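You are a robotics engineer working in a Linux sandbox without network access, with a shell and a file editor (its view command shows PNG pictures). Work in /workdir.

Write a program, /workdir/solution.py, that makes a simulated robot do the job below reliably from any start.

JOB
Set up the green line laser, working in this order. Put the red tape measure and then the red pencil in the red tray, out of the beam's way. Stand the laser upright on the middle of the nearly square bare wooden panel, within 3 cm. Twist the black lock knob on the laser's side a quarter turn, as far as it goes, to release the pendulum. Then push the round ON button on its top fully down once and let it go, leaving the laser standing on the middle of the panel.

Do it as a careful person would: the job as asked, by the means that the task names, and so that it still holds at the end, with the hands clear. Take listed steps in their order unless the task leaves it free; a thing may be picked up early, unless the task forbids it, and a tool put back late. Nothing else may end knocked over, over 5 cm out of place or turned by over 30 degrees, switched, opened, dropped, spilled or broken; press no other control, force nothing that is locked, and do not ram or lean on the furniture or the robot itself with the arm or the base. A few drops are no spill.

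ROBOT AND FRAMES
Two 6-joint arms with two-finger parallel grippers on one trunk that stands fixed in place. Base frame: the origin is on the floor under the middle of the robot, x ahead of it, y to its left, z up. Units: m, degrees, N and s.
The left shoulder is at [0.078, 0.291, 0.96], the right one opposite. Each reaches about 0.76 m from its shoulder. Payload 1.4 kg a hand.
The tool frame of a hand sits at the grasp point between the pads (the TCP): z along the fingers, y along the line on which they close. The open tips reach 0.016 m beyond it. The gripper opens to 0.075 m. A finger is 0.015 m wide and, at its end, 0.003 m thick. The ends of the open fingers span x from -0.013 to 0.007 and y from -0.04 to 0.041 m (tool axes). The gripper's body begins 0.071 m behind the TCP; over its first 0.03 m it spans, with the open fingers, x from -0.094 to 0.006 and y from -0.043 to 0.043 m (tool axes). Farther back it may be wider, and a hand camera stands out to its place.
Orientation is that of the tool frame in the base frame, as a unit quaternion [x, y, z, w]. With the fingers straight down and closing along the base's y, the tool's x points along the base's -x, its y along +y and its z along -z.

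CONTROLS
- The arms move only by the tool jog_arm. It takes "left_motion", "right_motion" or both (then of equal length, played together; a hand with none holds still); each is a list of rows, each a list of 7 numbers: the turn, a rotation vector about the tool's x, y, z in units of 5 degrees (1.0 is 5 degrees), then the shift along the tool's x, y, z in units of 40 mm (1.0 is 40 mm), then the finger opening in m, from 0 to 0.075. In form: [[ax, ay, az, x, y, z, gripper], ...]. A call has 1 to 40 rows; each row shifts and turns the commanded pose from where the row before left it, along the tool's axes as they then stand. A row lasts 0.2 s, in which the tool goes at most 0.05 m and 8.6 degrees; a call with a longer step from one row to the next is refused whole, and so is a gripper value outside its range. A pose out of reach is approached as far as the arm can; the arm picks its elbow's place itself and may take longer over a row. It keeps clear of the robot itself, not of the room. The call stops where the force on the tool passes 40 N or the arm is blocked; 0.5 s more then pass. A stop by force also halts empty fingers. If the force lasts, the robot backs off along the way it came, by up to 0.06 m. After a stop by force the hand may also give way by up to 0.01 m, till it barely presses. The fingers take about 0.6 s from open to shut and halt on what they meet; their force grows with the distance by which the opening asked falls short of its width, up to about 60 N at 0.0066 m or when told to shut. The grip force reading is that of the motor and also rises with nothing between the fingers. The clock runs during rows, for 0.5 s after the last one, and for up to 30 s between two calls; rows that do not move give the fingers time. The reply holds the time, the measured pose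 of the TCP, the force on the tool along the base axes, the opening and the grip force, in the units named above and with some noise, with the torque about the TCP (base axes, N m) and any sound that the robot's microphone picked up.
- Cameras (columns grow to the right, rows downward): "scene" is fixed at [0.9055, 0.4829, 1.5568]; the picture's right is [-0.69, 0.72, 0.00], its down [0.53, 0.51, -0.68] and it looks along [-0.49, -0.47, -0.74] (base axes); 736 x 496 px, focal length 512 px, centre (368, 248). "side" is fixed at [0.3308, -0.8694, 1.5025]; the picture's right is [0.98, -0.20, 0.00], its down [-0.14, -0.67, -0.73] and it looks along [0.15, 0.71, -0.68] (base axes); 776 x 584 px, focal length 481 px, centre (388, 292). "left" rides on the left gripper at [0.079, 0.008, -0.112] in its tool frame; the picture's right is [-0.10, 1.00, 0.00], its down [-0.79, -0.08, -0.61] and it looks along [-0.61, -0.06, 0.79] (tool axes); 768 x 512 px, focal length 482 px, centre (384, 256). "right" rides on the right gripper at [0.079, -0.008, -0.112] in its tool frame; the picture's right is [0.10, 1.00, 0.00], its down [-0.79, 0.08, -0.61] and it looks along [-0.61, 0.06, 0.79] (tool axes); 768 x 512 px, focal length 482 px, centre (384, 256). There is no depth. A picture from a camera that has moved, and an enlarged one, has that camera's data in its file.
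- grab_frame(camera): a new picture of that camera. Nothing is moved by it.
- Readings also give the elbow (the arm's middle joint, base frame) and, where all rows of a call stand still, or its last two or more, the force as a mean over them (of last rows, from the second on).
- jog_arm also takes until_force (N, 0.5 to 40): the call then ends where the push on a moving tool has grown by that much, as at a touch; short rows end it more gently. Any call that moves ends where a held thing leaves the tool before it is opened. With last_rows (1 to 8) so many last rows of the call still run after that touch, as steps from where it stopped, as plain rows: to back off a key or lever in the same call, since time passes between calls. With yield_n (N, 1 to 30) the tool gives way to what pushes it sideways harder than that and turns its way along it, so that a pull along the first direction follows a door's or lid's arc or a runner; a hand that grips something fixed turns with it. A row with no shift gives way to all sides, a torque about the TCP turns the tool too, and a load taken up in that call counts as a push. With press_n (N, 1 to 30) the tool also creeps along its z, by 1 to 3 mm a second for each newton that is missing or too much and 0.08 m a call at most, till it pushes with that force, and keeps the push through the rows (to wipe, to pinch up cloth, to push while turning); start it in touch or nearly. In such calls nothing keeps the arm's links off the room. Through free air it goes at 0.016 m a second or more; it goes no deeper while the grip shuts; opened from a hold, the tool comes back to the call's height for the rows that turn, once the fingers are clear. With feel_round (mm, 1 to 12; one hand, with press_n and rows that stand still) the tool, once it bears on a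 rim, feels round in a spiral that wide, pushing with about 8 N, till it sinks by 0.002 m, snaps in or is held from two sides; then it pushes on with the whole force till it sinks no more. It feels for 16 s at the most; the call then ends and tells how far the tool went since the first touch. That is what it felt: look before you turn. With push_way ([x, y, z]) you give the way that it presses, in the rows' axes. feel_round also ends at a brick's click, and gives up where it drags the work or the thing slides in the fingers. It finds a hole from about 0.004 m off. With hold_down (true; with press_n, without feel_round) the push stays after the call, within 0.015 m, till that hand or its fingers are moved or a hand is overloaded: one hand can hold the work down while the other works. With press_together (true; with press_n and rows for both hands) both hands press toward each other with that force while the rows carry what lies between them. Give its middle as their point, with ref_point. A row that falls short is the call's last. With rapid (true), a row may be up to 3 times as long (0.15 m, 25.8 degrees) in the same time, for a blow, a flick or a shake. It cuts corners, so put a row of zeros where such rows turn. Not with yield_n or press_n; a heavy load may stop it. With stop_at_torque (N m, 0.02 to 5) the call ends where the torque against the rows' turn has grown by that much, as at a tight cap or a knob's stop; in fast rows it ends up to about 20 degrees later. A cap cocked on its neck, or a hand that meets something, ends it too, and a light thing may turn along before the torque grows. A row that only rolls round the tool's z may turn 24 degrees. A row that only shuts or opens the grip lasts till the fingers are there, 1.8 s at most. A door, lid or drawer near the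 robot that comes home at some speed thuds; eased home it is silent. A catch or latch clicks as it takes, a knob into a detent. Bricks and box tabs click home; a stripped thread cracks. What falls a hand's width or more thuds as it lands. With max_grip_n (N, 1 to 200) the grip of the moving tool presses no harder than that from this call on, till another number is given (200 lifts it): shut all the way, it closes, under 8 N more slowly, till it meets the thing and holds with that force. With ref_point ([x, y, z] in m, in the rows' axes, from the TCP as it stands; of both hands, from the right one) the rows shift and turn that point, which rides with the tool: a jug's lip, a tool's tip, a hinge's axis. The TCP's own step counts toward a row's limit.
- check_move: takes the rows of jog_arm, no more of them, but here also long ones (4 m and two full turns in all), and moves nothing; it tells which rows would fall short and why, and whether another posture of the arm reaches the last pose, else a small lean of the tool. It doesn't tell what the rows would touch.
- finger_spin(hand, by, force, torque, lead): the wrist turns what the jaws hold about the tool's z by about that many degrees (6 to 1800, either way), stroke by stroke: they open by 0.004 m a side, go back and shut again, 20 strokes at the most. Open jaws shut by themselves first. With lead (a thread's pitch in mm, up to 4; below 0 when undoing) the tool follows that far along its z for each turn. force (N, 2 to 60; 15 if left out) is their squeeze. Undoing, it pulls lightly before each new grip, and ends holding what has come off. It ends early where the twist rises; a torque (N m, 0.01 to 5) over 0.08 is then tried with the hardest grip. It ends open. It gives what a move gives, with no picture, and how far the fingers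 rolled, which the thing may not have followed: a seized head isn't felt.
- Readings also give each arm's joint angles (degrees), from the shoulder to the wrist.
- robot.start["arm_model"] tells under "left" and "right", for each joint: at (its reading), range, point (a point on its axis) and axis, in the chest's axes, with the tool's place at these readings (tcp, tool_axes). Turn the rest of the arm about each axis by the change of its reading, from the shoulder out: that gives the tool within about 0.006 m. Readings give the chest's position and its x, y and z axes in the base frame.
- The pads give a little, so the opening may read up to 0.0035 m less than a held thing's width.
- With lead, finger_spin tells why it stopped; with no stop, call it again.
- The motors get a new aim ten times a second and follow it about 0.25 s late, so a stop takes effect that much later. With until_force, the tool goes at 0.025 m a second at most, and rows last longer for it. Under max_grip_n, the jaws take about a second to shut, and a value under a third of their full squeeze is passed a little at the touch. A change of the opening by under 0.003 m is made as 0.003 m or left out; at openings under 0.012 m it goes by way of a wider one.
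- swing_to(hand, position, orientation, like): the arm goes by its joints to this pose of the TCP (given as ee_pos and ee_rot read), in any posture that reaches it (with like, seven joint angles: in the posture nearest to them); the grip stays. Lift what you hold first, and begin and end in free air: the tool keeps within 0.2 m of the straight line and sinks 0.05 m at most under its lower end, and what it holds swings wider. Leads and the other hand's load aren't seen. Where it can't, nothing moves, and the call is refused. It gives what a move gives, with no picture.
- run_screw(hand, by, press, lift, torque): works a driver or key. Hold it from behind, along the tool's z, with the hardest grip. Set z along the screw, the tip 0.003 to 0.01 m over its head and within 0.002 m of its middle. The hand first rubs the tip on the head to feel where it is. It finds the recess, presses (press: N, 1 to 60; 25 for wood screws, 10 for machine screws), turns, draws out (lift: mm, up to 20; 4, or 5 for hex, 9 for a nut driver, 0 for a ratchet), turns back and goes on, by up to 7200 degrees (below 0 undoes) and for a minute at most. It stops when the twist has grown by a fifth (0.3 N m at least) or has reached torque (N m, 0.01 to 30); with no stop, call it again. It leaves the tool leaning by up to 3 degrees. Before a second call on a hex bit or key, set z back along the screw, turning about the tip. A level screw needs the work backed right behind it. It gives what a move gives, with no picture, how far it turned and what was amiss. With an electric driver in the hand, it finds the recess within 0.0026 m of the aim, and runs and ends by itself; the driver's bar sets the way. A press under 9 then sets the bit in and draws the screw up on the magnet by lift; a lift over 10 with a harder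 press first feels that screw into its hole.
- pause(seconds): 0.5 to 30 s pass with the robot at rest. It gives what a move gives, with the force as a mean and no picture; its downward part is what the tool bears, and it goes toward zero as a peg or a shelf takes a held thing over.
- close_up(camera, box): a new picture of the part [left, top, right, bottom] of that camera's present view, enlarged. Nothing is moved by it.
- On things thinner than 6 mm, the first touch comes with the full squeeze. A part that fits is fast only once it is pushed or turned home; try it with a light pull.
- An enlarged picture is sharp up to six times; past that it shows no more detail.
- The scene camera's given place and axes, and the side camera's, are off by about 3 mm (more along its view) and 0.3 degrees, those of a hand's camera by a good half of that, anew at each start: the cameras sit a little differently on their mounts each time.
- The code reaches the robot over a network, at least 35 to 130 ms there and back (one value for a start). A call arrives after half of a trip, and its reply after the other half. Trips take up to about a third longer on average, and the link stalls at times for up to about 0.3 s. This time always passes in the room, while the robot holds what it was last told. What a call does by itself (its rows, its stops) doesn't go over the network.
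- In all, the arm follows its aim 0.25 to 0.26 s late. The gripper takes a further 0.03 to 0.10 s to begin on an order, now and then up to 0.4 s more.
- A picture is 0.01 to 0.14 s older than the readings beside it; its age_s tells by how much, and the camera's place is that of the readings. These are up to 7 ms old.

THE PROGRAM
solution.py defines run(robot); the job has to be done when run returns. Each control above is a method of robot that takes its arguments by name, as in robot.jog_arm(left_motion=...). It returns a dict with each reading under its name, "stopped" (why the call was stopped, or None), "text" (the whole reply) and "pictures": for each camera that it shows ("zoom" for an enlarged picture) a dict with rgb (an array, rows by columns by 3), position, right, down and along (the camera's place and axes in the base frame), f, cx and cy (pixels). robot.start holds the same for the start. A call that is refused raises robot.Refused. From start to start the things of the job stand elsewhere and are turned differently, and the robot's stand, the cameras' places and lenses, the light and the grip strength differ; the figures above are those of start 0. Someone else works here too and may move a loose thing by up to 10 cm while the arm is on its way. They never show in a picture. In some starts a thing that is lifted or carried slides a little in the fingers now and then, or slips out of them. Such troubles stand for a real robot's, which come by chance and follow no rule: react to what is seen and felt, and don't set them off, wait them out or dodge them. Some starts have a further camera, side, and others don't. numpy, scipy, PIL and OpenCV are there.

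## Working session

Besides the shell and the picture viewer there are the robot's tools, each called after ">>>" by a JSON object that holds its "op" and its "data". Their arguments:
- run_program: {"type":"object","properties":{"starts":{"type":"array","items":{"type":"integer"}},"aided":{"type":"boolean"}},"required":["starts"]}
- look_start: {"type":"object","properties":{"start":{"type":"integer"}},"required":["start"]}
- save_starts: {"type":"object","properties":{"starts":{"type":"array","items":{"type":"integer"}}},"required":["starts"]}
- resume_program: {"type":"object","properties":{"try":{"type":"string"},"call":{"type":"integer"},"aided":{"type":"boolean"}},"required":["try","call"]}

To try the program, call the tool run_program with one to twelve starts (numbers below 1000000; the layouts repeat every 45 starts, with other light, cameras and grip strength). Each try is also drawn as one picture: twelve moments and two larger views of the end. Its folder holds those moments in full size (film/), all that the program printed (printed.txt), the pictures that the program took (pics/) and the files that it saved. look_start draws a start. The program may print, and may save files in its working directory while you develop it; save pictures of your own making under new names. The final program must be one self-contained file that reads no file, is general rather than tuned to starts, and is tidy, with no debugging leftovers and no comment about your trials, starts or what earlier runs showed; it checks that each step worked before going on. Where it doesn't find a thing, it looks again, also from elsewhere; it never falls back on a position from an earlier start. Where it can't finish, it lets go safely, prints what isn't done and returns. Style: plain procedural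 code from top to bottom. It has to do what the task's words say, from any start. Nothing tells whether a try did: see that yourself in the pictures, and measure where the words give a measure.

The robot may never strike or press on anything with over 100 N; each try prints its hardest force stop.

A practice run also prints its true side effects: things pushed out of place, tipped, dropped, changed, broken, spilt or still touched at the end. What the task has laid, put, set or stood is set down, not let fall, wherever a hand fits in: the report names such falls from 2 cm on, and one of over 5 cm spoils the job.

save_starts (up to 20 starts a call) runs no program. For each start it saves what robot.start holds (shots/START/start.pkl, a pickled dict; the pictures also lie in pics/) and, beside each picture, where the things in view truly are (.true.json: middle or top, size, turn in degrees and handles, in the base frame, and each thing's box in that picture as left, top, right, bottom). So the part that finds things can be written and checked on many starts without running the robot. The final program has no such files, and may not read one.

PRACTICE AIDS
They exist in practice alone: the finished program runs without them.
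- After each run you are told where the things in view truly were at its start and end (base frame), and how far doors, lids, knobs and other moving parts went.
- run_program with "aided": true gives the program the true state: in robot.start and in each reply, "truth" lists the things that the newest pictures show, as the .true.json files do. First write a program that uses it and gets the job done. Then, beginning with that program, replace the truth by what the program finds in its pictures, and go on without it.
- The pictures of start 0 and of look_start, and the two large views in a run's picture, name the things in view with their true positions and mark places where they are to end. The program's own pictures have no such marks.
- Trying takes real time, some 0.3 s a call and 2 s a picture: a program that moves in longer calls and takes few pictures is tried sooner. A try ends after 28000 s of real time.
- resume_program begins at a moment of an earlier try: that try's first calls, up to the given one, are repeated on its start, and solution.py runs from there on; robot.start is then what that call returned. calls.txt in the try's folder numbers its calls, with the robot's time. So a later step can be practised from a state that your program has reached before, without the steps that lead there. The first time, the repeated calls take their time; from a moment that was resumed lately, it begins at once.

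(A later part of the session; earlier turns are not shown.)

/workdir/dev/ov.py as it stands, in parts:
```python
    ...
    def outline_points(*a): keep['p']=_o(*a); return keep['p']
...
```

```bash
cd /workdir/dev && cat parts/e_plan.py parts/f_steps.py
```

```text
# ---------------------------------------------------------------- choosing how to take and put things

CLUTTER_HEIGHT = 0.125
UNFIT = 20
MOVE_COST = 1.5
CARRY_HEIGHT = {"tape": 0.08, "pencil": 0.08, "laser": PANEL_HEIGHT + 0.022}
RELEASE = {"tape": OPEN, "laser": OPEN, "pencil": 0.026}
THING_POINTS = {"tape": discs(0, 0, (0.01,), 0.038)[::2], "laser": combinations((-0.035, 0.035), (-0.06, 0.045), (0.03,)),
                "pencil": combinations(np.linspace(-0.096, 0.096, 9), (0,), (0.005,))}
HAND_POINTS = np.r_[combinations((-0.094, -0.045, 0.006), (-0.05, 0, 0.05), (-0.071, -0.1)),
                    combinations((0.067, 0.092), (-0.02, 0.02), (-0.1, -0.125)), combinations((0.04,), (0,), (-0.11,)),
                    combinations((-0.09, -0.005), (-0.035, 0.035), (-0.165, -0.2))]
KNOB = shift(0, -0.058, 0.058)
LOCKED, FREE = -45, 45
BUTTON = shift(0, 0.015, 0.106)


def hand_points(opening):
    return np.r_[finger_points(opening), finger_points(opening) * (1, -1, 1), HAND_POINTS]


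def pointing(yaw, tilt):
    """A tool that points down, and by tilt toward the bearing yaw."""
    return turn("z", yaw) @ turn("y", 180 - np.asarray(tilt))


def lifted(pose, height):
    return shift(0, 0, height) @ pose


def backed(pose, distance):
    return pose @ shift(0, 0, -np.asarray(distance))


def strain_of(arm, poses):
    """Cost of coming near the joints' limits."""
    postures = rough_postures(arm, poses)
    room = np.minimum(postures - LOWEST, HIGHEST - postures)
    return UNFIT * (room.min(-1) < 0) + (np.clip(1 - room / COMFORT, 0, 2) ** 2).sum(-1)


def gap_to(name, pose, points):
    """How near a set of points comes to a thing; the tray is only its walls."""
    local = (points - pose[:3, 3]) @ pose[:3, :3]
    beside = (np.abs(local[..., :2]) - THINGS[name].size[:2]).max(-1)
    if name == "tray":
        beside = np.abs(beside + 0.004) - 0.004
    return np.maximum(beside, local[..., 2] - THINGS[name].size[2]).min(-1)


def crowding_of(known, points, leave_out=(), wanted=0.025):
    """Cost of bringing a set of points near the known things."""
    gap = np.min([gap_to(name, pose, points) for name, pose in known.items() if name not in leave_out], 0)
    return 3 * np.clip(1 - gap / wanted, 0, None) ** 2 + UNFIT / 4 * (gap < 0)


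def hazard_of(known, poses, opening, leave_out):
    """Cost of a hand near the known things, near the bench, or low over the far side, where other tools lie."""
    points = placed(poses, hand_points(opening))
    heights = points[..., 2] - BENCH_Z
    x, y, _ = known["panel"][:3, 3] - known["tray"][:3, 3]
    away = np.array([y, -x, 0]) / np.hypot(x, y)
    beyond = (points - poses[..., None, :3, 3]) @ away * np.sign(away @ known["panel"][:3, 3])
    clutter = (np.clip(CLUTTER_HEIGHT - heights, 0, None) * np.clip(beyond - 0.03, 0, None)).max(-1) / 0.003
    low = np.clip(1 - heights[..., -len(HAND_POINTS):].min(-1) / 0.04, 0, None)
    return crowding_of(known, points, leave_out) + clutter + 6 * low ** 2


def grips_of(name):
    """Ways to take a thing, in its frame: where to aim, how it is then held, the opening and a cost."""
    if name == "laser":
        yaws, skews, tilts, offsets = (-90, 90), (0,), range(-30, 61, 6), (0,)
    elif name == "tape":
        yaws, skews, tilts, offsets = (0, 90, 180, 270), (-12, 0, 12), range(-8, 57, 8), (0,)
    else:
        yaws, skews, tilts, offsets = (0, 180), range(-45, 46, 15), range(0, 51, 10), (-0.05, -0.025, 0, 0.025, 0.05)
    yaw, skew, tilt, offset = combinations(yaws, skews, tilts, offsets).T
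    tip = -placed(pointing(0, tilt), finger_points(0))[..., 2].min(-1)
    place = shift(offset, 0, {"laser": 0.058, "tape": 0.006, "pencil": 0.0}[name] + tip)
    opening = np.minimum(0.036 / np.cos(np.radians(skew)) ** 2, OPEN) if name == "pencil" else np.full(len(yaw), OPEN)
    cost = ((tilt - 15) / 50) ** 2 + (skew / (35 if name == "pencil" else 25)) ** 2 + (offset / 0.06) ** 2
    return place @ pointing(yaw + skew, tilt), place @ pointing(yaw, tilt), opening, cost


def hover_distance(poses):
    """How far back along the tool the fingers clear everything on the bench."""
    return (BENCH_Z + CLUTTER_HEIGHT + 0.025 - poses[..., 2, 3]) / -poses[..., 2, 2]


def carry_path(name, start, goal, spin, count):
    """Level poses of a thing on its way, turning mostly late, once it has left its neighbours."""
    part = np.linspace(0, 1, count)
    x, y = (start[k, 3] + (goal[..., k, 3, None] - start[k, 3]) * part for k in (0, 1))
    return standing(x, y, BENCH_Z + CARRY_HEIGHT[name], yaw_of(start) + np.asarray(spin)[..., None] * part ** 1.3)


def best_route(job, arm, name, start, holds, costs, goals, goal_costs):
    """The cheapest pairing of a hold and a goal: (cost, index of the hold, goal, turn on the way)."""
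    tools = goals @ holds[:, None]
    totals = costs[:, None] + goal_costs + strain_of(arm, tools)
    hold, goal = np.unravel_index(np.argsort(totals, None)[:3000], totals.shape)
    totals = totals[hold, goal] + hazard_of(job.known, tools[hold, goal], RELEASE[name], (name, "panel"))
    spin = wrapped(yaw_of(goals[goal]) - yaw_of(start))
    spins = np.stack([spin, spin - 360 * np.sign(spin)])
    paths = carry_path(name, start, goals[goal], spins, 10)
    totals = totals + strain_of(arm, paths @ holds[hold, None]).max(-1) + (spins / 200) ** 2
    way, best = np.unravel_index(totals.argmin(), totals.shape)
    return totals[way, best], hold[best], goals[goal[best]], spins[way, best]


def plan_move(job, name, goals, goal_costs):
    """The best hand and grip to take a thing and put it at one of the goals."""
    aims, holds, openings, costs = grips_of(name)
    tools = job.known[name] @ aims
    costs = costs + np.max([hazard_of(job.known, backed(tools, distance), openings.max(), (name, "panel"))
                            for distance in (0, 0.03, 0.06)], 0)
    costs += crowding_of(job.known, placed(tools, hand_points(openings.max())), set(job.known) - {"panel"}, 0.008)
    plans = []
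    for arm in job.arms.values():
        taking = costs + strain_of(arm, tools) + strain_of(arm, backed(tools, hover_distance(tools))) / 2
        few = np.argsort(taking)[:60]
        cost, k, goal, spin = best_route(job, arm, name, job.known[name], holds[few], taking[few], goals, goal_costs)
        plans.append(SimpleNamespace(cost=cost, arm=arm, aim=aims[few[k]], hold=holds[few[k]],
                                     opening=openings[few[k]], goal=goal, spin=spin))
    return min(plans, key=lambda plan: plan.cost)


def tray_goals(job, name):
    """Places in the tray and their costs; the tape measure goes to one side, to leave the pencil room."""
    x, y, yaw = combinations(np.linspace(-0.06, 0.06, 7), np.linspace(-0.055, 0.055, 11), range(0, 360, 15)).T
    goals = job.known["tray"] @ standing(x, y, TRAY_FLOOR, yaw)
    costs = crowding_of(job.known, placed(goals, THING_POINTS[name]), (name,), 0.02)
    if name == "tape":
        costs += (np.clip(0.035 - np.abs(y), 0, None) / 0.02) ** 2 + (np.clip(0.05 - np.abs(x), 0, None) / 0.06) ** 2
    keep = costs < costs.min() + 2
    return goals[keep], costs[keep]


def knob_grips():
    """Tool poses that pinch the knob's fin, in the frame of the upright fin, and their costs."""
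    side, tilt = combinations((1, -1), range(0, 73, 6)).T
    tools = pointing(90 * side, tilt * side)
    reach = placed(tools, finger_points(0))[..., 1].max(-1)
    level = placed(tools, [[0, 0, 0.007]])[:, 0, 2]
    return shift(0, 0.001 - reach, -level) @ tools, ((tilt - 62) / 40) ** 2 + 0.5 * (side < 0)


def twist_costs(job, lasers):
    """Costs of twisting the knob, by arm, pose of the laser and grip."""
    grips, costs = knob_grips()
    tools = (lasers @ KNOB)[:, None, None] @ turn("y", np.linspace(LOCKED, FREE + 10, 5)) @ grips[:, None]
    tools = np.concatenate([tools, backed(tools[:, :, [0, -1]], 0.06)], 2)
    costs = costs + hazard_of(job.known, tools, 0.02, ("laser",)).max(-1)
    return np.array([costs + 2 * strain_of(arm, tools).max(-1) for arm in job.arms.values()])


def panel_goals(job):
    """The laser on the middle of the panel at every turn, and the cost of getting the knob twisted from there."""
    goals = standing(*job.known["panel"][:2, 3], BENCH_Z + PANEL_HEIGHT, np.arange(0, 360, 7.5))
    costs = twist_costs(job, goals).min((0, 2))
    _, holds, _, grip_costs = grips_of("laser")
    tools = lifted(goals, 0.01) @ holds[:, None]
    handling = grip_costs[:, None] + hazard_of(job.known, tools, OPEN, ("laser",))
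    handling = np.concatenate([handling + 2 * strain_of(arm, tools) for arm in job.arms.values()])
    for _, way in product(range(3), (1, -1)):
        worst, later = handling, costs.copy()
        for steps in range(1, 25):
            worst = np.maximum(worst, np.roll(handling, way * steps, 1))
            costs = np.minimum(costs, MOVE_COST + 1.5 * worst.min(0) + np.roll(later, way * steps))
    return goals, costs


# ---------------------------------------------------------------- looking and getting about

GOOD_MATCH = {"tray": 0.4, "panel": 0.42, "laser": 0.55, "tape": 0.75, "pencil": 0.6}
WIDTH = {"tape": (0.061, 0.073), "pencil": (0.004, 0.016), "laser": (0.063, 0.073)}


def travel(arm, goal):
    """Go to a posture by the joints, raised enough to pass over everything on the bench."""
    start = arm.joints + arm.offsets
    for rise in range(0, 40, 3):
        leg = np.linspace(start, goal, 12) + rise * RAISING
        if placed(forward(arm.name, leg), hand_points(OPEN))[..., 2].min() > BENCH_Z + CLUTTER_HEIGHT:
            break
    return jog(arm, [leg[0], leg[-1], goal], pace=0.035)


def park(arm):
    if np.abs(arm.joints + arm.offsets - PARKED[arm.name]).max() > 10:
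        travel(arm, PARKED[arm.name])


def make_room_for(job, arm):
    for other in job.arms.values():
        if other is not arm:
            park(other)


def survey(job, arm, target):
    """Look at a place from three very different postures, which calibrates the hand."""
    make_room_for(job, arm)
    x, y, _ = target - SHOULDERS[arm.name]
    heading = np.degrees(np.arctan2(y, x))
    views = []
    for posture in ((-12, 22, 92, 55, 0, -55), (0, 14, 106, 28, 0, 0), (12, 28, 82, 60, 0, 55)):
        travel(arm, np.array(posture) + (heading, 0, 0, 0, 0, 0))
        views.append(hand_view(job, arm))
    return views


def snapshot(job, camera):
    return view_of(job.robot.grab_frame(camera=camera)["pictures"][camera])


def close_view(job, camera, points):
    """An enlarged picture of these points from a fixed camera."""
    view = job.cameras[camera]
    size = np.array(view.clear.shape[::-1])
    pixels = project(view, points)
    half = size * np.clip(0.7 * (np.ptp(pixels, axis=0) / size).max(), 0.1, 0.5)
    middle = np.clip((pixels.min(0) + pixels.max(0)) / 2, half, size - half)
    box = np.r_[np.ceil(middle - half), np.floor(middle + half)].astype(int)
    return view_of(job.robot.close_up(camera=camera, box=box.tolist())["pictures"]["zoom"])


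def confirm(job, camera, name, pose):
    """Check a thing's place in an enlarged picture, and note it if the thing is there."""
    match, pose = refine(close_view(job, camera, placed(pose, THINGS[name].body)), name, job.known, pose)
    print('confirm', camera, name, round(match, 2), pose[:3, 3].round(4), yaw_of(pose).round(1))  # dev
    if match > GOOD_MATCH[name]:
        job.known[name] = pose
    return match > GOOD_MATCH[name]


def find_from_afar(job, name):
    return any(confirm(job, camera, name, pose) for camera in job.cameras
               for _, pose in search(snapshot(job, camera), name, job.known)[:2])


def find(job, name):
    """Find a thing anew: with the fixed cameras, then with the arms out of their way, then with the hands."""
    if find_from_afar(job, name):
        return
    for arm in job.arms.values():
        park(arm)
    if find_from_afar(job, name):
        return
    for arm, bearing in product(job.arms.values(), (0, -35)):
        for view in survey(job, arm, placed(standing(*SHOULDERS[arm.name], bearing), [[1, 0, 0]])[0]):
            for _, pose in search(view, name, job.known)[:1]:
                match, pose = refine(view, name, job.known, pose)
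                if match > GOOD_MATCH[name]:
                    job.known[name] = pose
                    return
    raise GiveUp(f"the {name} is nowhere to be seen")


def spot(job, arm, name, learn=True):
    """Measure a thing from the hand. Tells whether it is still about where it was thought to be."""
    before = job.known[name]
    view = hand_view(job, arm, learn)
    match, pose = refine(view, name, job.known, before, (0.02, 0.02, 0.001 * (name == "laser"), 0, 0, 10))
    print('spot', arm.name, name, round(match, 2), (twist_between(before, pose) * [1000, 1000, 1000, 1, 1, 1]).round(1), pose[:3, 3].round(4))  # dev
    if match < 0.8 * GOOD_MATCH[name]:
        del job.known[name]
        return False
    job.known[name] = pose
    return apart(before, pose) < 0.025 and abs(wrapped(yaw_of(pose) - yaw_of(before))) < 15


# ---------------------------------------------------------------- taking and putting

def clear_distance(name, grip):
    """How far back along the tool the fingers are just clear of the thing."""
    distances = np.arange(0.02, 0.15, 0.004)
    gaps = gap_to(name, np.eye(4), placed(backed(grip, distances), finger_points(0)))
    return distances[np.argmax(gaps > 0.006)]


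def holds(arm, name):
    return WIDTH[name][0] < arm.reply[arm.name + "_grip_width"] < WIDTH[name][1]


def back_out(arm, distance):
    glide(arm, backed(tool_pose(arm), distance), 0.01)


def take(job, name, plan):
    """Close in on the thing, measuring it on the way, and grip it. Tells whether it is held."""
    arm = plan.arm
    make_room_for(job, arm)
    arm.opening = OPEN
    aim = job.known[name] @ plan.aim
    travel(arm, posture_for(arm, backed(aim, hover_distance(aim))))
    if not spot(job, arm, name):
        return False
    near = backed(plan.aim, clear_distance(name, plan.aim))
    glide(arm, job.known[name] @ backed(near, 0.012))
    if not spot(job, arm, name):
        back_out(arm, 0.04)
        return False
    arm.opening = plan.opening
    glide(arm, job.known[name] @ near)
    settle(arm, job.known[name] @ near)
    aim = job.known[name] @ plan.aim
    glide(arm, aim, 0.006, until_force=16)
    print('in', (miss_of(arm, aim) * 1000).round(1), arm.reply[arm.name + "_wrist_force"])  # dev
    if miss_of(arm, aim)[2] > -0.012:
        settle(arm, aim, (0.004, 0.002, 0.002))
        set_fingers(arm, 0)
        print('width', arm.reply[arm.name + "_grip_width"], (miss_of(arm, aim) * 1000).round(1))  # dev
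        if holds(arm, name):
            return True
        set_fingers(arm, plan.opening)
    back_out(arm, 0.06)
    return False


def carry(job, name, plan, start):
    """Carry the held thing to above its goal. Tells whether it is still held."""
    path = carry_path(name, start, plan.goal, plan.spin, 25) @ plan.hold
    if glide(plan.arm, path[0], 0.01) and holds(plan.arm, name):
        settle(plan.arm, path[0], (0.004,) * 3)
        follow(plan.arm, path[1:], 0.02)
    print('carried', plan.arm.reply[plan.arm.name + "_grip_width"], (miss_of(plan.arm, path[-1]) * 1000).round(1))  # dev
    return holds(plan.arm, name)


def put_down(job, name, plan):
    arm, goal = plan.arm, plan.goal @ plan.hold
    settle(arm, lifted(goal, BENCH_Z + CARRY_HEIGHT[name] - plan.goal[2, 3]), (0.004,) * 3)
    glide(arm, lifted(goal, 0.012), 0.01)
    glide(arm, lifted(goal, -0.004), 0.004, until_force=18)
    print('down', (twist_between(goal, tool_pose(arm))[:3] * 1000).round(1), arm.reply[arm.name + "_wrist_force"])  # dev
    set_fingers(arm, RELEASE[name])
    job.known[name] = plan.goal
    if name == "laser":
        back_out(arm, clear_distance(name, plan.hold) + 0.02)
    else:
        glide(arm, lifted(tool_pose(arm), 0.06), 0.01)


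def relocate(job, name, goals_of):
    for _ in range(5):
        if name not in job.known:
            find(job, name)
        plan = plan_move(job, name, *goals_of())
        print('plan', name, plan.arm.name, round(plan.cost, 1), round(plan.spin), plan.goal[:3, 3].round(3))  # dev
        if plan.cost > UNFIT:
            raise GiveUp(f"the {name} is out of reach")
        if not take(job, name, plan):
            continue
        if carry(job, name, plan, job.known[name]):
            put_down(job, name, plan)
            return plan
        del job.known[name]
    raise GiveUp(f"the {name} could not be moved")


def twist(job):
    costs = twist_costs(job, job.known["laser"][None])[:, 0]
    hand, choice = np.unravel_index(costs.argmin(), costs.shape)
    arm, grip = job.arms[HANDS[hand]], knob_grips()[0][choice]
    print('twist', arm.name, choice, costs.min())  # dev
    make_room_for(job, arm)
    arm.opening = OPEN
    start = KNOB @ turn("y", LOCKED) @ grip
    travel(arm, posture_for(arm, job.known["laser"] @ backed(start, 0.06)))
    spot(job, arm, "laser")
    glide(arm, job.known["laser"] @ backed(start, 0.025))
    spot(job, arm, "laser")
    arm.opening = 0.026
    settle(arm, job.known["laser"] @ backed(start, 0.018))
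    glide(arm, job.known["laser"] @ start, 0.005, until_force=12)
    settle(arm, job.known["laser"] @ start, (0.002, 0.0015, 0.002))
    print('fin', set_fingers(arm, 0), arm.reply[arm.name + "_wrist_force"], arm.reply[arm.name + "_moment"])  # dev
    for angle in (-30, -15, 0, 15, 30, 40, 49):
        path = job.known["laser"] @ KNOB @ turn("y", np.linspace(angle - 6, angle, 3)) @ grip
        follow(arm, path, 0.015)
        print(angle, (twist_between(path[-1], tool_pose(arm)) * [1000, 1000, 1000, 1, 1, 1]).round(1), arm.reply[arm.name + "_grip_width"], arm.reply[arm.name + "_wrist_force"], arm.reply[arm.name + "_moment"], arm.reply["text"][-80:].replace('\n', ' ') if 'click' in arm.reply["text"] else '')  # dev
    set_fingers(arm, 0.03)
    back_out(arm, 0.04)
    set_fingers(arm, OPEN)
    spot(job, arm, "laser")


def press(job):
    yaw, tilt = combinations(range(0, 360, 15), range(0, 46, 5)).T
    grips = BUTTON @ pointing(yaw, tilt) @ shift(-np.minimum(0.0004 * tilt, 0.005), 0, -0.015)
    tools = job.known["laser"] @ grips
    costs = np.array([strain_of(arm, tools) + strain_of(arm, backed(tools, 0.05)) + (tilt / 25) ** 2
                      + hazard_of(job.known, tools, OPEN, ("laser",)) for arm in job.arms.values()])
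    hand, choice = np.unravel_index(costs.argmin(), costs.shape)
    arm, grip = job.arms[HANDS[hand]], grips[choice]
    print('press', arm.name, yaw[choice], tilt[choice], costs.min())  # dev
    make_room_for(job, arm)
    arm.opening = OPEN
    travel(arm, posture_for(arm, job.known["laser"] @ backed(grip, 0.05)))
    spot(job, arm, "laser")
    glide(arm, job.known["laser"] @ backed(grip, 0.025))
    spot(job, arm, "laser")
    set_fingers(arm, 0)
    goal = job.known["laser"] @ grip
    glide(arm, lifted(goal, 0.01), 0.006)
    settle(arm, lifted(goal, 0.008), (0.0015, 0.0015, 0.003))
    base = arm.command.copy()
    for depth in range(-4, 26, 3):
        follow(arm, [lifted(tool_pose(arm), -0.003)], rest=2)
        print(depth, (twist_between(goal, tool_pose(arm)) * [1000, 1000, 1000, 1, 1, 1]).round(1), arm.reply[arm.name + "_wrist_force"], arm.reply["text"][-60:].replace('\n', ' '))  # dev
        if depth in (-1, 11, 23): close_view(job, "scene", placed(job.known["laser"], THINGS["laser"].body * 1.6))  # dev
    glide(arm, lifted(goal, 0.05))
    set_fingers(arm, OPEN)
    spot(job, arm, "laser")
    park(arm)
    find(job, "laser")
    snapshot(job, "scene")


def run(robot):
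    job = SimpleNamespace(robot=robot, known={}, cloth=None, arms={hand: new_arm(robot, hand) for hand in HANDS},
                          cameras={camera: view_of(robot.start["pictures"][camera])
                                   for camera in ("scene", "side") if camera in robot.start["pictures"]})
    for name in THINGS:
        find(job, name)
    map_cloth(job)
    survey(job, job.arms["left"], (job.known["laser"] + job.known["panel"])[:3, 3] / 2)
    survey(job, job.arms["right"], job.known["tape"][:3, 3])
    for name in ("tape", "pencil"):
        relocate(job, name, lambda: tray_goals(job, name))
    for _ in range(3):
        plan = relocate(job, "laser", lambda: panel_goals(job))
        find(job, "laser")
        if twist_costs(job, job.known["laser"][None]).min() < plan_move(job, "laser", *panel_goals(job)).cost + MOVE_COST:
            break
    twist(job)
    press(job)
```

```bash
cd /workdir/dev && cat devtail.py lib.py ov.py mv.py tplan.py sag.py tsee.py st.py; ls ../runs; ls ../runs/011_start45 | head -80
```

```text
# ---- development logging ----
import pickle as _pickle, builtins as _b, traceback as _tb
np.set_printoptions(suppress=True, linewidth=200, precision=4)
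_state = SimpleNamespace(w=None, f=None, n=0, lags=[])
def print(*a):
    if _state.f is None: _state.f = open('dev.txt', 'w')
    _b.print('[%d]' % (len(_state.w.log) - 1), *a, file=_state.f, flush=True)
def debug_view(view, name, pose, extra=()):
    im = np.ascontiguousarray((np.clip(view.rgb, 0, 1) ** 0.8 * 255).astype(np.uint8)[..., ::-1])
    im[~view.clear] = im[~view.clear] // 2 + np.uint8([40, 0, 0])
    for part in (visible_parts(view, name, pose) if name else []) + list(extra):
        cv2.polylines(im, [np.clip(hull_of(view, pose, part), -5000, 5000).round().astype(np.int32)], True, (0, 255, 255), 1)
    _state.n += 1
    cv2.imwrite('v%03d_%02d_%s.jpg' % (len(_state.w.log) - 1, _state.n, name), im)
_refine = refine
def refine(view, name, known, pose, *a):
    m, p = _refine(view, name, known, pose, *a)
    debug_view(view, name, p)
    _pickle.dump(dict(png=cv2.imencode('.png', (view.rgb * 255).round().astype(np.uint8))[1], clear=np.packbits(view.clear), pose=view.pose, f=view.f,
                      centre=view.centre, name=name, known=dict(known), prior=pose, args=a, out=(m, p)), open('r%03d_%02d.pkl' % (len(_state.w.log) - 1, _state.n), 'wb'))
    return m, p
class _Log:
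    def __init__(self, robot):
        self._r = robot; self.Refused = robot.Refused; self.start = robot.start; self.log = []
        self._add('start', {}, robot.start)
    def _add(self, name, kw, r):
        rr = {k: v for k, v in r.items() if k != 'pictures'}
        rr['pictures'] = {c: {a: b for a, b in p.items() if a != 'rgb'} for c, p in r.get('pictures', {}).items()}
        self.log.append((name, kw, rr))
    def __getattr__(self, name):
        f = getattr(self._r, name)
        def g(**kw):
            try:
                r = f(**kw)
            except self.Refused as e:
                self.log.append((name, kw, {'refused': str(e), 'pictures': {}})); raise
            self._add(name, kw, r)
            return r
        return g
_run = run
def run(robot):
    _state.w = w = _Log(robot); _state.f = None
    try:
        _run(w)
    except Exception:
        print(_tb.format_exc()); _b.print(_tb.format_exc()[-300:])
    finally:
        _pickle.dump(_state.lags, open('lags.pkl', 'wb'))
        _pickle.dump(w.log, open('log.pkl', 'wb'))
import glob,sys,time
from common import load,save,montage,label,np,runlog,runpics,rgb,rundir,pickle
for _f in sorted(glob.glob('/workdir/dev/parts/*.py')): exec(compile(open(_f).read(),_f,'exec'))
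N={'tray':'coffee pod tray','panel':'bare wood panel','laser':'line laser','tape':'tape measure','pencil':"carpenter's pencil"}
def true_known(th): return {n:standing(*th[N[n]]['centre'][:2],0.72,th[N[n]]['yaw']) for n in N}
def replay(f):
    d=pickle.load(open(f,'rb')); im=cv2.imdecode(d['png'],1)
    v=view_of(dict(rgb=im,position=d['pose'][:3,3],right=d['pose'][:3,0],down=d['pose'][:3,1],along=d['pose'][:3,2],f=d['f'],cx=d['centre'][0]+.5,cy=d['centre'][1]+.5))
    v.clear=np.unpackbits(d['clear'])[:im.shape[0]*im.shape[1]].reshape(im.shape[:2])>0
    return v,d
def crop(v,pt,r,n=400,draw=()):
    c=project(v,np.asarray(pt)); r=r*v.f/np.linalg.norm(pt-v.pose[:3,3]); k=2*r/n
    im=cv2.warpAffine((v.rgb**0.6*255).astype(np.uint8),np.array([[k,0,c[0]-r],[0,k,c[1]-r]]),(n,n),flags=cv2.INTER_CUBIC|cv2.WARP_INVERSE_MAP)
    for P,pts,col in draw: cv2.polylines(im,[((hull_of(v,P,pts)-(c-r))/k).round().astype(np.int32)],True,col,1)
    return im
from lib import *
ims=[]
for a in sys.argv[3:]:
    k,i=a.split(':'); v,d=replay(glob.glob(rundir(k)+'/r%03d*'%int(i))[0]); name=d['name']
    keep={}; _o=outline_points
    def outline_points(*a): keep['p']=_o(*a); return keep['p']
    m,P=refine(v,name,d['known'],d['prior'],*d['args']); outline_points=_o
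    im=np.ascontiguousarray((v.rgb**0.7*255).astype(np.uint8))
    H=hull_of(v,P,THINGS[name].body); lo=np.clip(H.min(0)-30,0,None); hi=np.minimum(H.max(0)+30,im.shape[1::-1]); n=int(sys.argv[2]); s=n/(hi-lo).max()
    im=cv2.warpAffine(im,np.array([[s,0,-lo[0]*s],[0,s,-lo[1]*s]]),(n,n),flags=cv2.INTER_CUBIC)
    for part in visible_parts(v,name,P): cv2.polylines(im,[((hull_of(v,P,part)-lo)*s).round().astype(np.int32)],True,(255,255,0),1)
    for q in keep['p'][::2]: cv2.circle(im,tuple(((q[:2]-lo)*s).round().astype(int).tolist()),1,(255,0,255),-1)
    ims.append(label(im,'%s %.2f'%(a,m)))
save('z.png',montage(ims,int(sys.argv[1])))
import sys,glob,cv2,os
from common import montage,label
fs=[f for a in sys.argv[3:] for f in sorted(glob.glob(a))]
w=int(sys.argv[2])
cv2.imwrite('/workdir/dev/z.png',montage([label(cv2.resize(cv2.imread(f),(w,w*2//3),interpolation=cv2.INTER_AREA),os.path.basename(f)[:-4]) for f in fs],int(sys.argv[1])))
from lib import *
for s in range(int(sys.argv[1]),int(sys.argv[2])):
    d,th=load(s); robot=SimpleNamespace(start=d)
    job=SimpleNamespace(known=true_known(th),arms={h:new_arm(robot,h) for h in HANDS}); o='%2d'%s; t=time.time()
    def desc(p,n):
        T=p.aim; tilt=np.degrees(np.arctan2(-T[2,0],-T[2,2]))
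        return ' %s%4.1f t%3.0f s%4.0f'%(p.arm.name[0],p.cost,tilt,p.spin)
    for n in ('tape','pencil'):
        p=plan_move(job,n,*tray_goals(job,n)); job.known[n]=p.goal; o+=' |'+desc(p,n)
        if n=='pencil': o+=' k%3.0f o%3.0f'%(wrapped(yaw_of(p.aim@np.linalg.inv(p.hold))),p.aim[0,3]*1000)
    o+=' |'
    for k in range(5):
        p=plan_move(job,'laser',*panel_goals(job))
        c=twist_costs(job,job.known['laser'][None])[:,0]
        if k and c.min()<p.cost+MOVE_COST:
            a,g=np.unravel_index(c.argmin(),c.shape); o+=' TW %s%.1f g%d yaw%.0f'%('lr'[a],c.min(),g*6,yaw_of(job.known['laser'])); break
        job.known['laser']=p.goal; o+=desc(p,'laser')
    print(o,'%.0fs'%(time.time()-t),flush=True)
from lib import *
A=[];B=[];E=[]
for f in sum([glob.glob(rundir(k)+'/lags.pkl') if isinstance(k,str) else glob.glob('/workdir/runs/%03d_*/lags.pkl'%k) for k in map(eval,sys.argv[1:])],[]):
    for h,q,off,way,w,op,i,n,st in pickle.load(open(f,'rb')):
        r=off-FRICTION_LAG*way
        if op==0 and 0.0695<w<0.0702 and n and forward(h,q)[2,3]>0.815:
            A.append(jacobian(h,q)[2]*1000);B.append(r)
        elif op==OPEN and n: E.append(np.r_[off,way])
A=np.array(A);B=np.array(B);E=np.array(E)
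g=(A*B).sum(0)/(A*A+1e-9).sum(0);print(len(A),'gain',g,'res',(B-A*g).std(0),'raw',np.sqrt((B**2).mean(0)))
for j in range(6):
    x=np.linalg.lstsq(np.c_[E[:,6+j],np.ones(len(E))],E[:,j],rcond=None)[0];print(j,x,(E[:,j]-x[0]*E[:,6+j]-x[1]).std())
import sys,time
from common import load,save,montage,label,np
from lib import *
N={'tray':'coffee pod tray','panel':'bare wood panel','laser':'line laser','tape':'tape measure','pencil':"carpenter's pencil"}
for s in range(int(sys.argv[1]),int(sys.argv[2])):
    d,th=load(s); v=view_of(d['pictures'][sys.argv[3]]); known={}; o='%2d'%s; t=time.time()
    for n in N:
        f=search(v,n,known)
        if not f: o+=f' | {n} NONE'; continue
        known[n]=P=f[0][1]; e=(P[:2,3]-th[N[n]]['centre'][:2])*1000; per=THINGS[n].period
        ey=(yaw_of(P)-th[N[n]]['yaw']+per/2)%per-per/2 if n!='tape' else 0
        oth=max([m for m,p in f if apart(p,P)>0.05]+[0])
        o+=' | %.2f/%.2f %2.0f %3.0f%s'%(f[0][0],oth,np.hypot(*e),ey,' BAD' if np.hypot(*e)>28 or abs(ey)>8 else '')
    print(o,'%.1fs'%(time.time()-t),flush=True)
import re,sys,numpy as np
rows=[l for f in('o1.txt','o2.txt') for l in open(f)]
for k,n in enumerate('tray panel laser tape pencil'.split()):
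    a=[(float(m[1]),float(m[2]),l[:2],'BAD' in l.split('|')[k+1]) for l in rows for m in [re.search(r'([\d.]+)/([\d.]+)',l.split('|')[k+1])] if m]
    g=sorted(x for x in a if not x[3])
    print(n,len(a),'lowest good',[(x[0],x[2]) for x in g[:4]],'highest false',sorted([(x[1],x[2]) for x in a])[-3:],'bad',[(x[0],x[2]) for x in a if x[3]])
004_start45
005_start45
006_start45
007_start1
007_start2
007_start45
008_start45
009_start45
010_start45
011_start1
011_start45
calls.txt
dev.txt
film
film.png
lags.pkl
log.pkl
pics
printed.txt
r002_01.pkl
r004_02.pkl
r006_03.pkl
r008_04.pkl
r010_05.pkl
r043_06.pkl
r046_07.pkl
r052_08.pkl
r055_09.pkl
r058_10.pkl
r064_11.pkl
r067_12.pkl
r070_13.pkl
r073_14.pkl
r076_15.pkl
r079_16.pkl
r093_17.pkl
r096_18.pkl
r109_19.pkl
r112_20.pkl
r126_21.pkl
r130_22.pkl
r133_23.pkl
r148_24.pkl
r151_25.pkl
r154_26.pkl
r170_27.pkl
r174_28.pkl
r177_29.pkl
r197_30.pkl
r200_31.pkl
solution.py
v002_01_tray.jpg
v004_02_panel.jpg
v006_03_laser.jpg
v008_04_tape.jpg
v010_05_pencil.jpg
v043_06_tape.jpg
v046_07_tape.jpg
v052_08_tape.jpg
v055_09_tape.jpg
v058_10_tape.jpg
v064_11_tape.jpg
v067_12_tape.jpg
v070_13_tape.jpg
v073_14_tape.jpg
v076_15_tape.jpg
v079_16_tape.jpg
v093_17_pencil.jpg
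v096_18_pencil.jpg
v109_19_laser.jpg
v112_20_laser.jpg
v126_21_laser.jpg
v130_22_laser.jpg
v133_23_laser.jpg
v148_24_laser.jpg
v151_25_laser.jpg
v154_26_laser.jpg
v170_27_laser.jpg
v174_28_laser.jpg
v177_29_laser.jpg
v197_30_laser.jpg
v200_31_laser.jpg
```

View /workdir/start0/pics/000_scene.png

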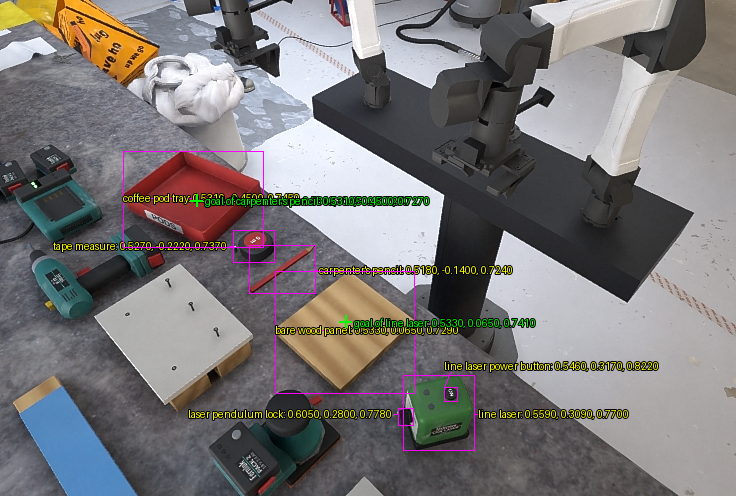

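```bash
cd /workdir/dev && export OMP_NUM_THREADS=1 && cut -c1-170 ../runs/011_start45/dev.txt | grep -v 'settle\|located\|mount' | tail -80; cat common.py | head -40
```

```text
[61] width 0.0674 [-2.  -0.7 -0.1]
[62]   STOP stopped in row 9 (right hand): the held thing left the tool; the commanded pose is now the measured one False [0.1, 0.0, 0.5] [ 13.  31. 112.   5.  -4.  -7.]
[62] carried 0.0 [ 16.4 286.4  16.9]
[64] confirm scene tape 0.96 [ 0.509  -0.2107  0.72  ] 5.9
[64] plan tape right 0.2 -6 [ 0.516 -0.496  0.724]
[67]   miss [ 0.2 -0.4  0.4 -0.1 -0.  -0.3]
[67] spot right tape 1.0 [-1.6  0.4  0.   0.   0.   0.7] [ 0.5074 -0.2103  0.72  ]
[70]   miss [ 0.2  0.1 -0.  -0.1  0.1  0. ]
[70] spot right tape 0.0 [0. 0. 0. 0. 0. 0.] [ 0.5074 -0.2103  0.72  ]
[73] confirm scene tape 1.0 [ 0.4359 -0.2418  0.72  ] 5.7
[73] plan tape right 0.2 -6 [ 0.58  -0.479  0.724]
[76]   miss [ 0.8  1.9  0.2 -0.2 -0.1 -0. ]
[76] spot right tape 1.0 [-1.4 -0.4  0.   0.   0.   0.4] [ 0.4345 -0.2422  0.72  ]
[79]   miss [ 1.   0.5  0.4 -0.  -0.  -0.1]
[79] spot right tape 1.0 [-0.4  0.1  0.   0.   0.  -0.3] [ 0.434 -0.242  0.72 ]
[82] in [2.2 0.4 0.1] [-3.2, 0.3, 2.7]
[83] width 0.0674 [ 2.   0.2 -0.2]
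[86] carried 0.0674 [0.4 0.8 2.4]
[88] down [ 3.8  0.3 -0.2] [-2.5, 0.5, 1.5]
[90] plan pencil right 0.6 -76 [ 0.506 -0.457  0.724]
[93]   miss [ 0.4 -1.4 -0.1 -0.2  0.   0. ]
[93] spot right pencil 1.0 [ 0.   0.3  0.   0.   0.  -0.1] [ 0.5365 -0.1375  0.72  ]
[96]   miss [-0.2  0.4 -0.2 -0.2  0.  -0. ]
[96] spot right pencil 0.94 [ 6.6 -0.3  0.   0.   0.  -0.1] [ 0.5431 -0.1378  0.72  ]
[98] in [ 0.5  0.1 -1.2] [-4.9, -1.5, 2.3]
[99] width 0.0107 [-0.1  0.3 -0.6]
[101] carried 0.0107 [-2.9  2.1 -1. ]
[103] down [ 1.6 -1.6 -0.1] [-1.1, 0.8, 3.2]
[105] plan laser left 3.2 -58 [0.542 0.067 0.738]
[109]   miss [ 0.1  0.6  0.4 -0.3  0.5  0.2]
[109] spot left laser 0.62 [ 0.9 -0.9 -1.5  0.   0.  -0.3] [0.5716 0.3084 0.7185]
[112]   miss [0.2 0.2 0.5 0.1 0.  0.2]
[112] spot left laser 0.61 [-0.4 -0.3 -0.1  0.   0.  -0.4] [0.5712 0.308  0.7183]
[114] in [ 0.2  0.5 -0.7] [-8.1, -0.5, 2.0]
[115] width 0.0698 [-0.5  0.6 -0.8]
[119] carried 0.0698 [ 4.   7.1 -3.9]
[122] down [ 1.8 -1.8 21. ] [7.9, -0.9, 8.7]
[126] confirm scene laser 0.93 [0.5469 0.0739 0.738 ] 1.6
[126] plan laser right 1.1 -62 [0.542 0.067 0.738]
[130]   miss [-1.6 -0.7 -2.4 -0.5  0.1  0.1]
[130] spot right laser 0.82 [ 0.8  3.3 -3.   0.   0.  -1.6] [0.5477 0.0772 0.735 ]
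[133]   miss [ 0.2 -0.8 -0.5 -0.  -0.1 -0.2]
[133] spot right laser 0.75 [ -2.  -10.3   2.4   0.    0.    0.4] [0.5457 0.0669 0.7374]
[135] in [-3.3  0.  -1.8] [-2.8, -2.8, 0.7]
[136] width 0.0699 [-4.1 -1.1 -1.6]
[141] carried 0.0699 [ 9.9  6.7 -0.7]
[144] down [0.9 3.1 5.7] [-2.6, -1.8, 1.8]
[148] confirm scene laser 0.78 [0.5502 0.0715 0.738 ] -58.4
[148] twist right 10 0.17252978526658258
[151]   miss [ 2.8 -2.1 -2.3 -0.6 -0.3  0.4]
[151] spot right laser 0.68 [ 2.9  3.1 -2.1  0.   0.   0.8] [0.5531 0.0746 0.7359]
[154] spot right laser 0.69 [ 1.3 -1.3  0.2  0.   0.   0.4] [0.5545 0.0733 0.7361]
[158] fin 0.0075 [-2.7, -3.7, 1.8] [0.11, -0.12, 0.06]
[159] -30 [ 0.6  0.7  2.4  0.6 -0.3 -0.1] 0.0075 [-0.1, 2.9, -2.6] [0.06, -0.22, -0.04] 
[160] -15 [ 1.3  1.1  3.   0.1 -0.5 -0.1] 0.0075 [-1.0, 2.0, -0.7] [0.07, -0.25, -0.04] 
[161] 0 [ 2.1  1.6  2.9  0.3 -0.7 -0. ] 0.0075 [0.8, 2.6, -0.6] [0.06, -0.18, 0.01] 
[162] 15 [ 1.5  0.7  1.3  0.6 -0.4  0.3] 0.0075 [-1.5, 0.5, 5.6] [0.1, -0.18, -0.08] 
[163] 30 [ 1.7  0.4  1.5  0.1 -0.8  0.3] 0.0077 [-1.3, 0.1, 2.1] [0.12, -0.33, -0.01] 
[164] 40 [ 1.5  0.6  1.8 -0.1 -0.4 -0.2] 0.0077 [-2.0, -0.7, 3.5] [0.05, -0.25, -0.02] 
[165] 49 [ 2.5 -2.   2.5 -0.2 -0.6  0.2] 0.0077 [-3.6, -2.3, 5.6] [-0.19, -0.24, -0.11] 
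[170]   miss [-0.9 -0.5 -0.1 -0.2  0.1  0.2]
[170] spot right laser 0.7 [0.1 1.4 0.4 0.  0.  2.5] [0.5545 0.0748 0.7365]
[170] press left 30 25 1.080000491454245
[174]   miss [-0.7  2.6  0.5  0.1  0.2  0.2]
[174] spot left laser 0.68 [-3.8 -3.   1.5  0.   0.  -1.6] [0.5507 0.0718 0.738 ]
[177]   miss [ 0.8  1.2 -0.  -0.  -0.   0. ]
[177] spot left laser 0.72 [ 0.2 -0.4 -0.5  0.   0.   0.2] [0.5509 0.0714 0.7375]
[181] -4 [ 1.2 -0.5  6.5  0.1 -0.2  0.2] [0.6, 0.0, 1.8] st axes: [[1.0, 0.0, 0.0], [0.0, 1.0, 0.0], [0.0, 0.0, 1.0]]
[182] -1 [ 1.  -0.6  3.   0.1 -0.2  0.2] [-0.1, 0.6, 2.8] st axes: [[1.0, 0.0, 0.0], [0.0, 1.0, 0.0], [0.0, 0.0, 1.0]]
[184] 2 [ 0.6 -0.4 -1.1  0.2 -0.1  0.2] [-0.3, 0.5, 1.7] st axes: [[1.0, 0.0, 0.0], [0.0, 1.0, 0.0], [0.0, 0.0, 1.0]]
[185] 5 [ 0.4 -0.2 -2.   0.2 -0.1  0.1] [1.9, -0.6, 3.8] st axes: [[1.0, 0.0, 0.0], [0.0, 1.0, 0.0], [0.0, 0.0, 1.0]]
[186] 8 [ 0.1 -0.3 -3.5  0.2 -0.2  0.1] [1.0, -0.6, 3.2]  0.0001], [0.0, 1.0, 0.0], [-0.0001, 0.0, 1.0]] heard: click
[187] 11 [ 0.7 -0.1 -4.3  0.2 -0.2  0.1] [5.3, -1.8, 5.5] : [[1.0, 0.0, 0.0001], [0.0, 1.0, 0.0], [-0.0001, 0.0, 1.0]]
[189] 14 [ 0.8 -0.  -4.4  0.  -0.2  0. ] [6.4, -2.4, 6.6] : [[1.0, 0.0, 0.0002], [0.0, 1.0, 0.0], [-0.0002, 0.0, 1.0]]
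[190] 17 [ 0.7 -0.2 -4.6 -0.  -0.4  0. ] [4.0, -1.3, 7.8] : [[1.0, 0.0, 0.0002], [0.0, 1.0, 0.0], [-0.0002, 0.0, 1.0]]
[191] 20 [ 0.7 -0.3 -4.7 -0.  -0.5  0. ] [2.5, -1.9, 7.2] : [[1.0, 0.0, 0.0002], [0.0, 1.0, 0.0], [-0.0002, 0.0, 1.0]]
[192] 23 [ 0.5 -0.3 -5.  -0.2 -0.6  0. ] [4.7, -1.7, 8.5] : [[1.0, 0.0, 0.0002], [0.0, 1.0, 0.0], [-0.0002, 0.0, 1.0]]
[197]   miss [-0.7  0.3 -0.7 -0.  -0.  -0.1]
[197] spot left laser 0.67 [ 0.8  0.2 -0.5  0.   0.  -0.2] [0.5517 0.0716 0.737 ]
[200] confirm scene laser 0.79 [0.5519 0.071  0.738 ] -56.4
import pickle, json, glob, os
import numpy as np, cv2
def load(s):
    d=pickle.load(open(f'/workdir/shots/{s}/start.pkl','rb'))
    th={}
    for f in glob.glob(f'/workdir/shots/{s}/pics/*.true.json'):
        for t in json.load(open(f))['things']: th[t['name']]=t
    return d,th
def montage(ims,cols,size=None):
    if size: ims=[cv2.resize(i,size,interpolation=cv2.INTER_AREA) for i in ims]
    h,w=ims[0].shape[:2]
    rows=(len(ims)+cols-1)//cols
    M=np.zeros((rows*h,cols*w,3),np.uint8)
    for k,i in enumerate(ims): M[k//cols*h:k//cols*h+h,k%cols*w:k%cols*w+w]=i
    return M
def save(p,rgb): cv2.imwrite(p,rgb[...,::-1])
def label(im,t):
    im=np.ascontiguousarray(im)
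    cv2.putText(im,str(t),(5,25),0,0.8,(0,0,0),4);cv2.putText(im,str(t),(5,25),0,0.8,(255,255,0),2);return im
from scipy.spatial.transform import Rotation as Rot
from scipy.optimize import least_squares
np.set_printoptions(precision=4,suppress=True,linewidth=200)
def rundir(k): return glob.glob(f'/workdir/runs/{k:03d}_*')[0] if isinstance(k,int) else glob.glob('/workdir/runs/%03d_start%s'%(int(k.split('_')[0]),k.split('_')[1]))[0]
def runlog(k): return pickle.load(open(rundir(k)+'/log.pkl','rb'))
def runpics(k):
    """pictures in order: (call index, camera, dict with rgb)"""
    L=runlog(k); d=rundir(k); out=[]
    files=sorted(glob.glob(d+'/pics/*.png'))
    byn={}
    for f in files:
        n,c=os.path.basename(f)[:-4].split('_'); byn.setdefault(int(n),{})[c]=f
    ns=sorted(byn); j=0
    for i,(name,kw,r) in enumerate(L):
        if r['pictures']:
            for c,p in r['pictures'].items():
                p=dict(p); p['file']=byn[ns[j]][c]; p['camera']=kw.get('camera',c); p['zoom']=c=='zoom'
                out.append((i,c,p))
            j+=1
    return L,out
def rgb(p):
```

```bash
cd /workdir/dev && export OMP_NUM_THREADS=1 && python - <<'E'
s=open('ov.py').read()
s=s.replace("from lib import *","from lib import *\nimport lib")
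s=s.replace("    def outline_points(*a): keep['p']=_o(*a); return keep['p']\n","    def _w(*a): keep['p']=_o(*a); return keep['p']\n    lib.outline_points=_w\n")
s=s.replace("; outline_points=_o","; lib.outline_points=_o")
open('ov.py','w').write(s)
E
python ov.py 3 440 11_45:109 11_45:112 11_45:130 11_45:133 11_45:151 11_45:174
```

```text
(no output)
```

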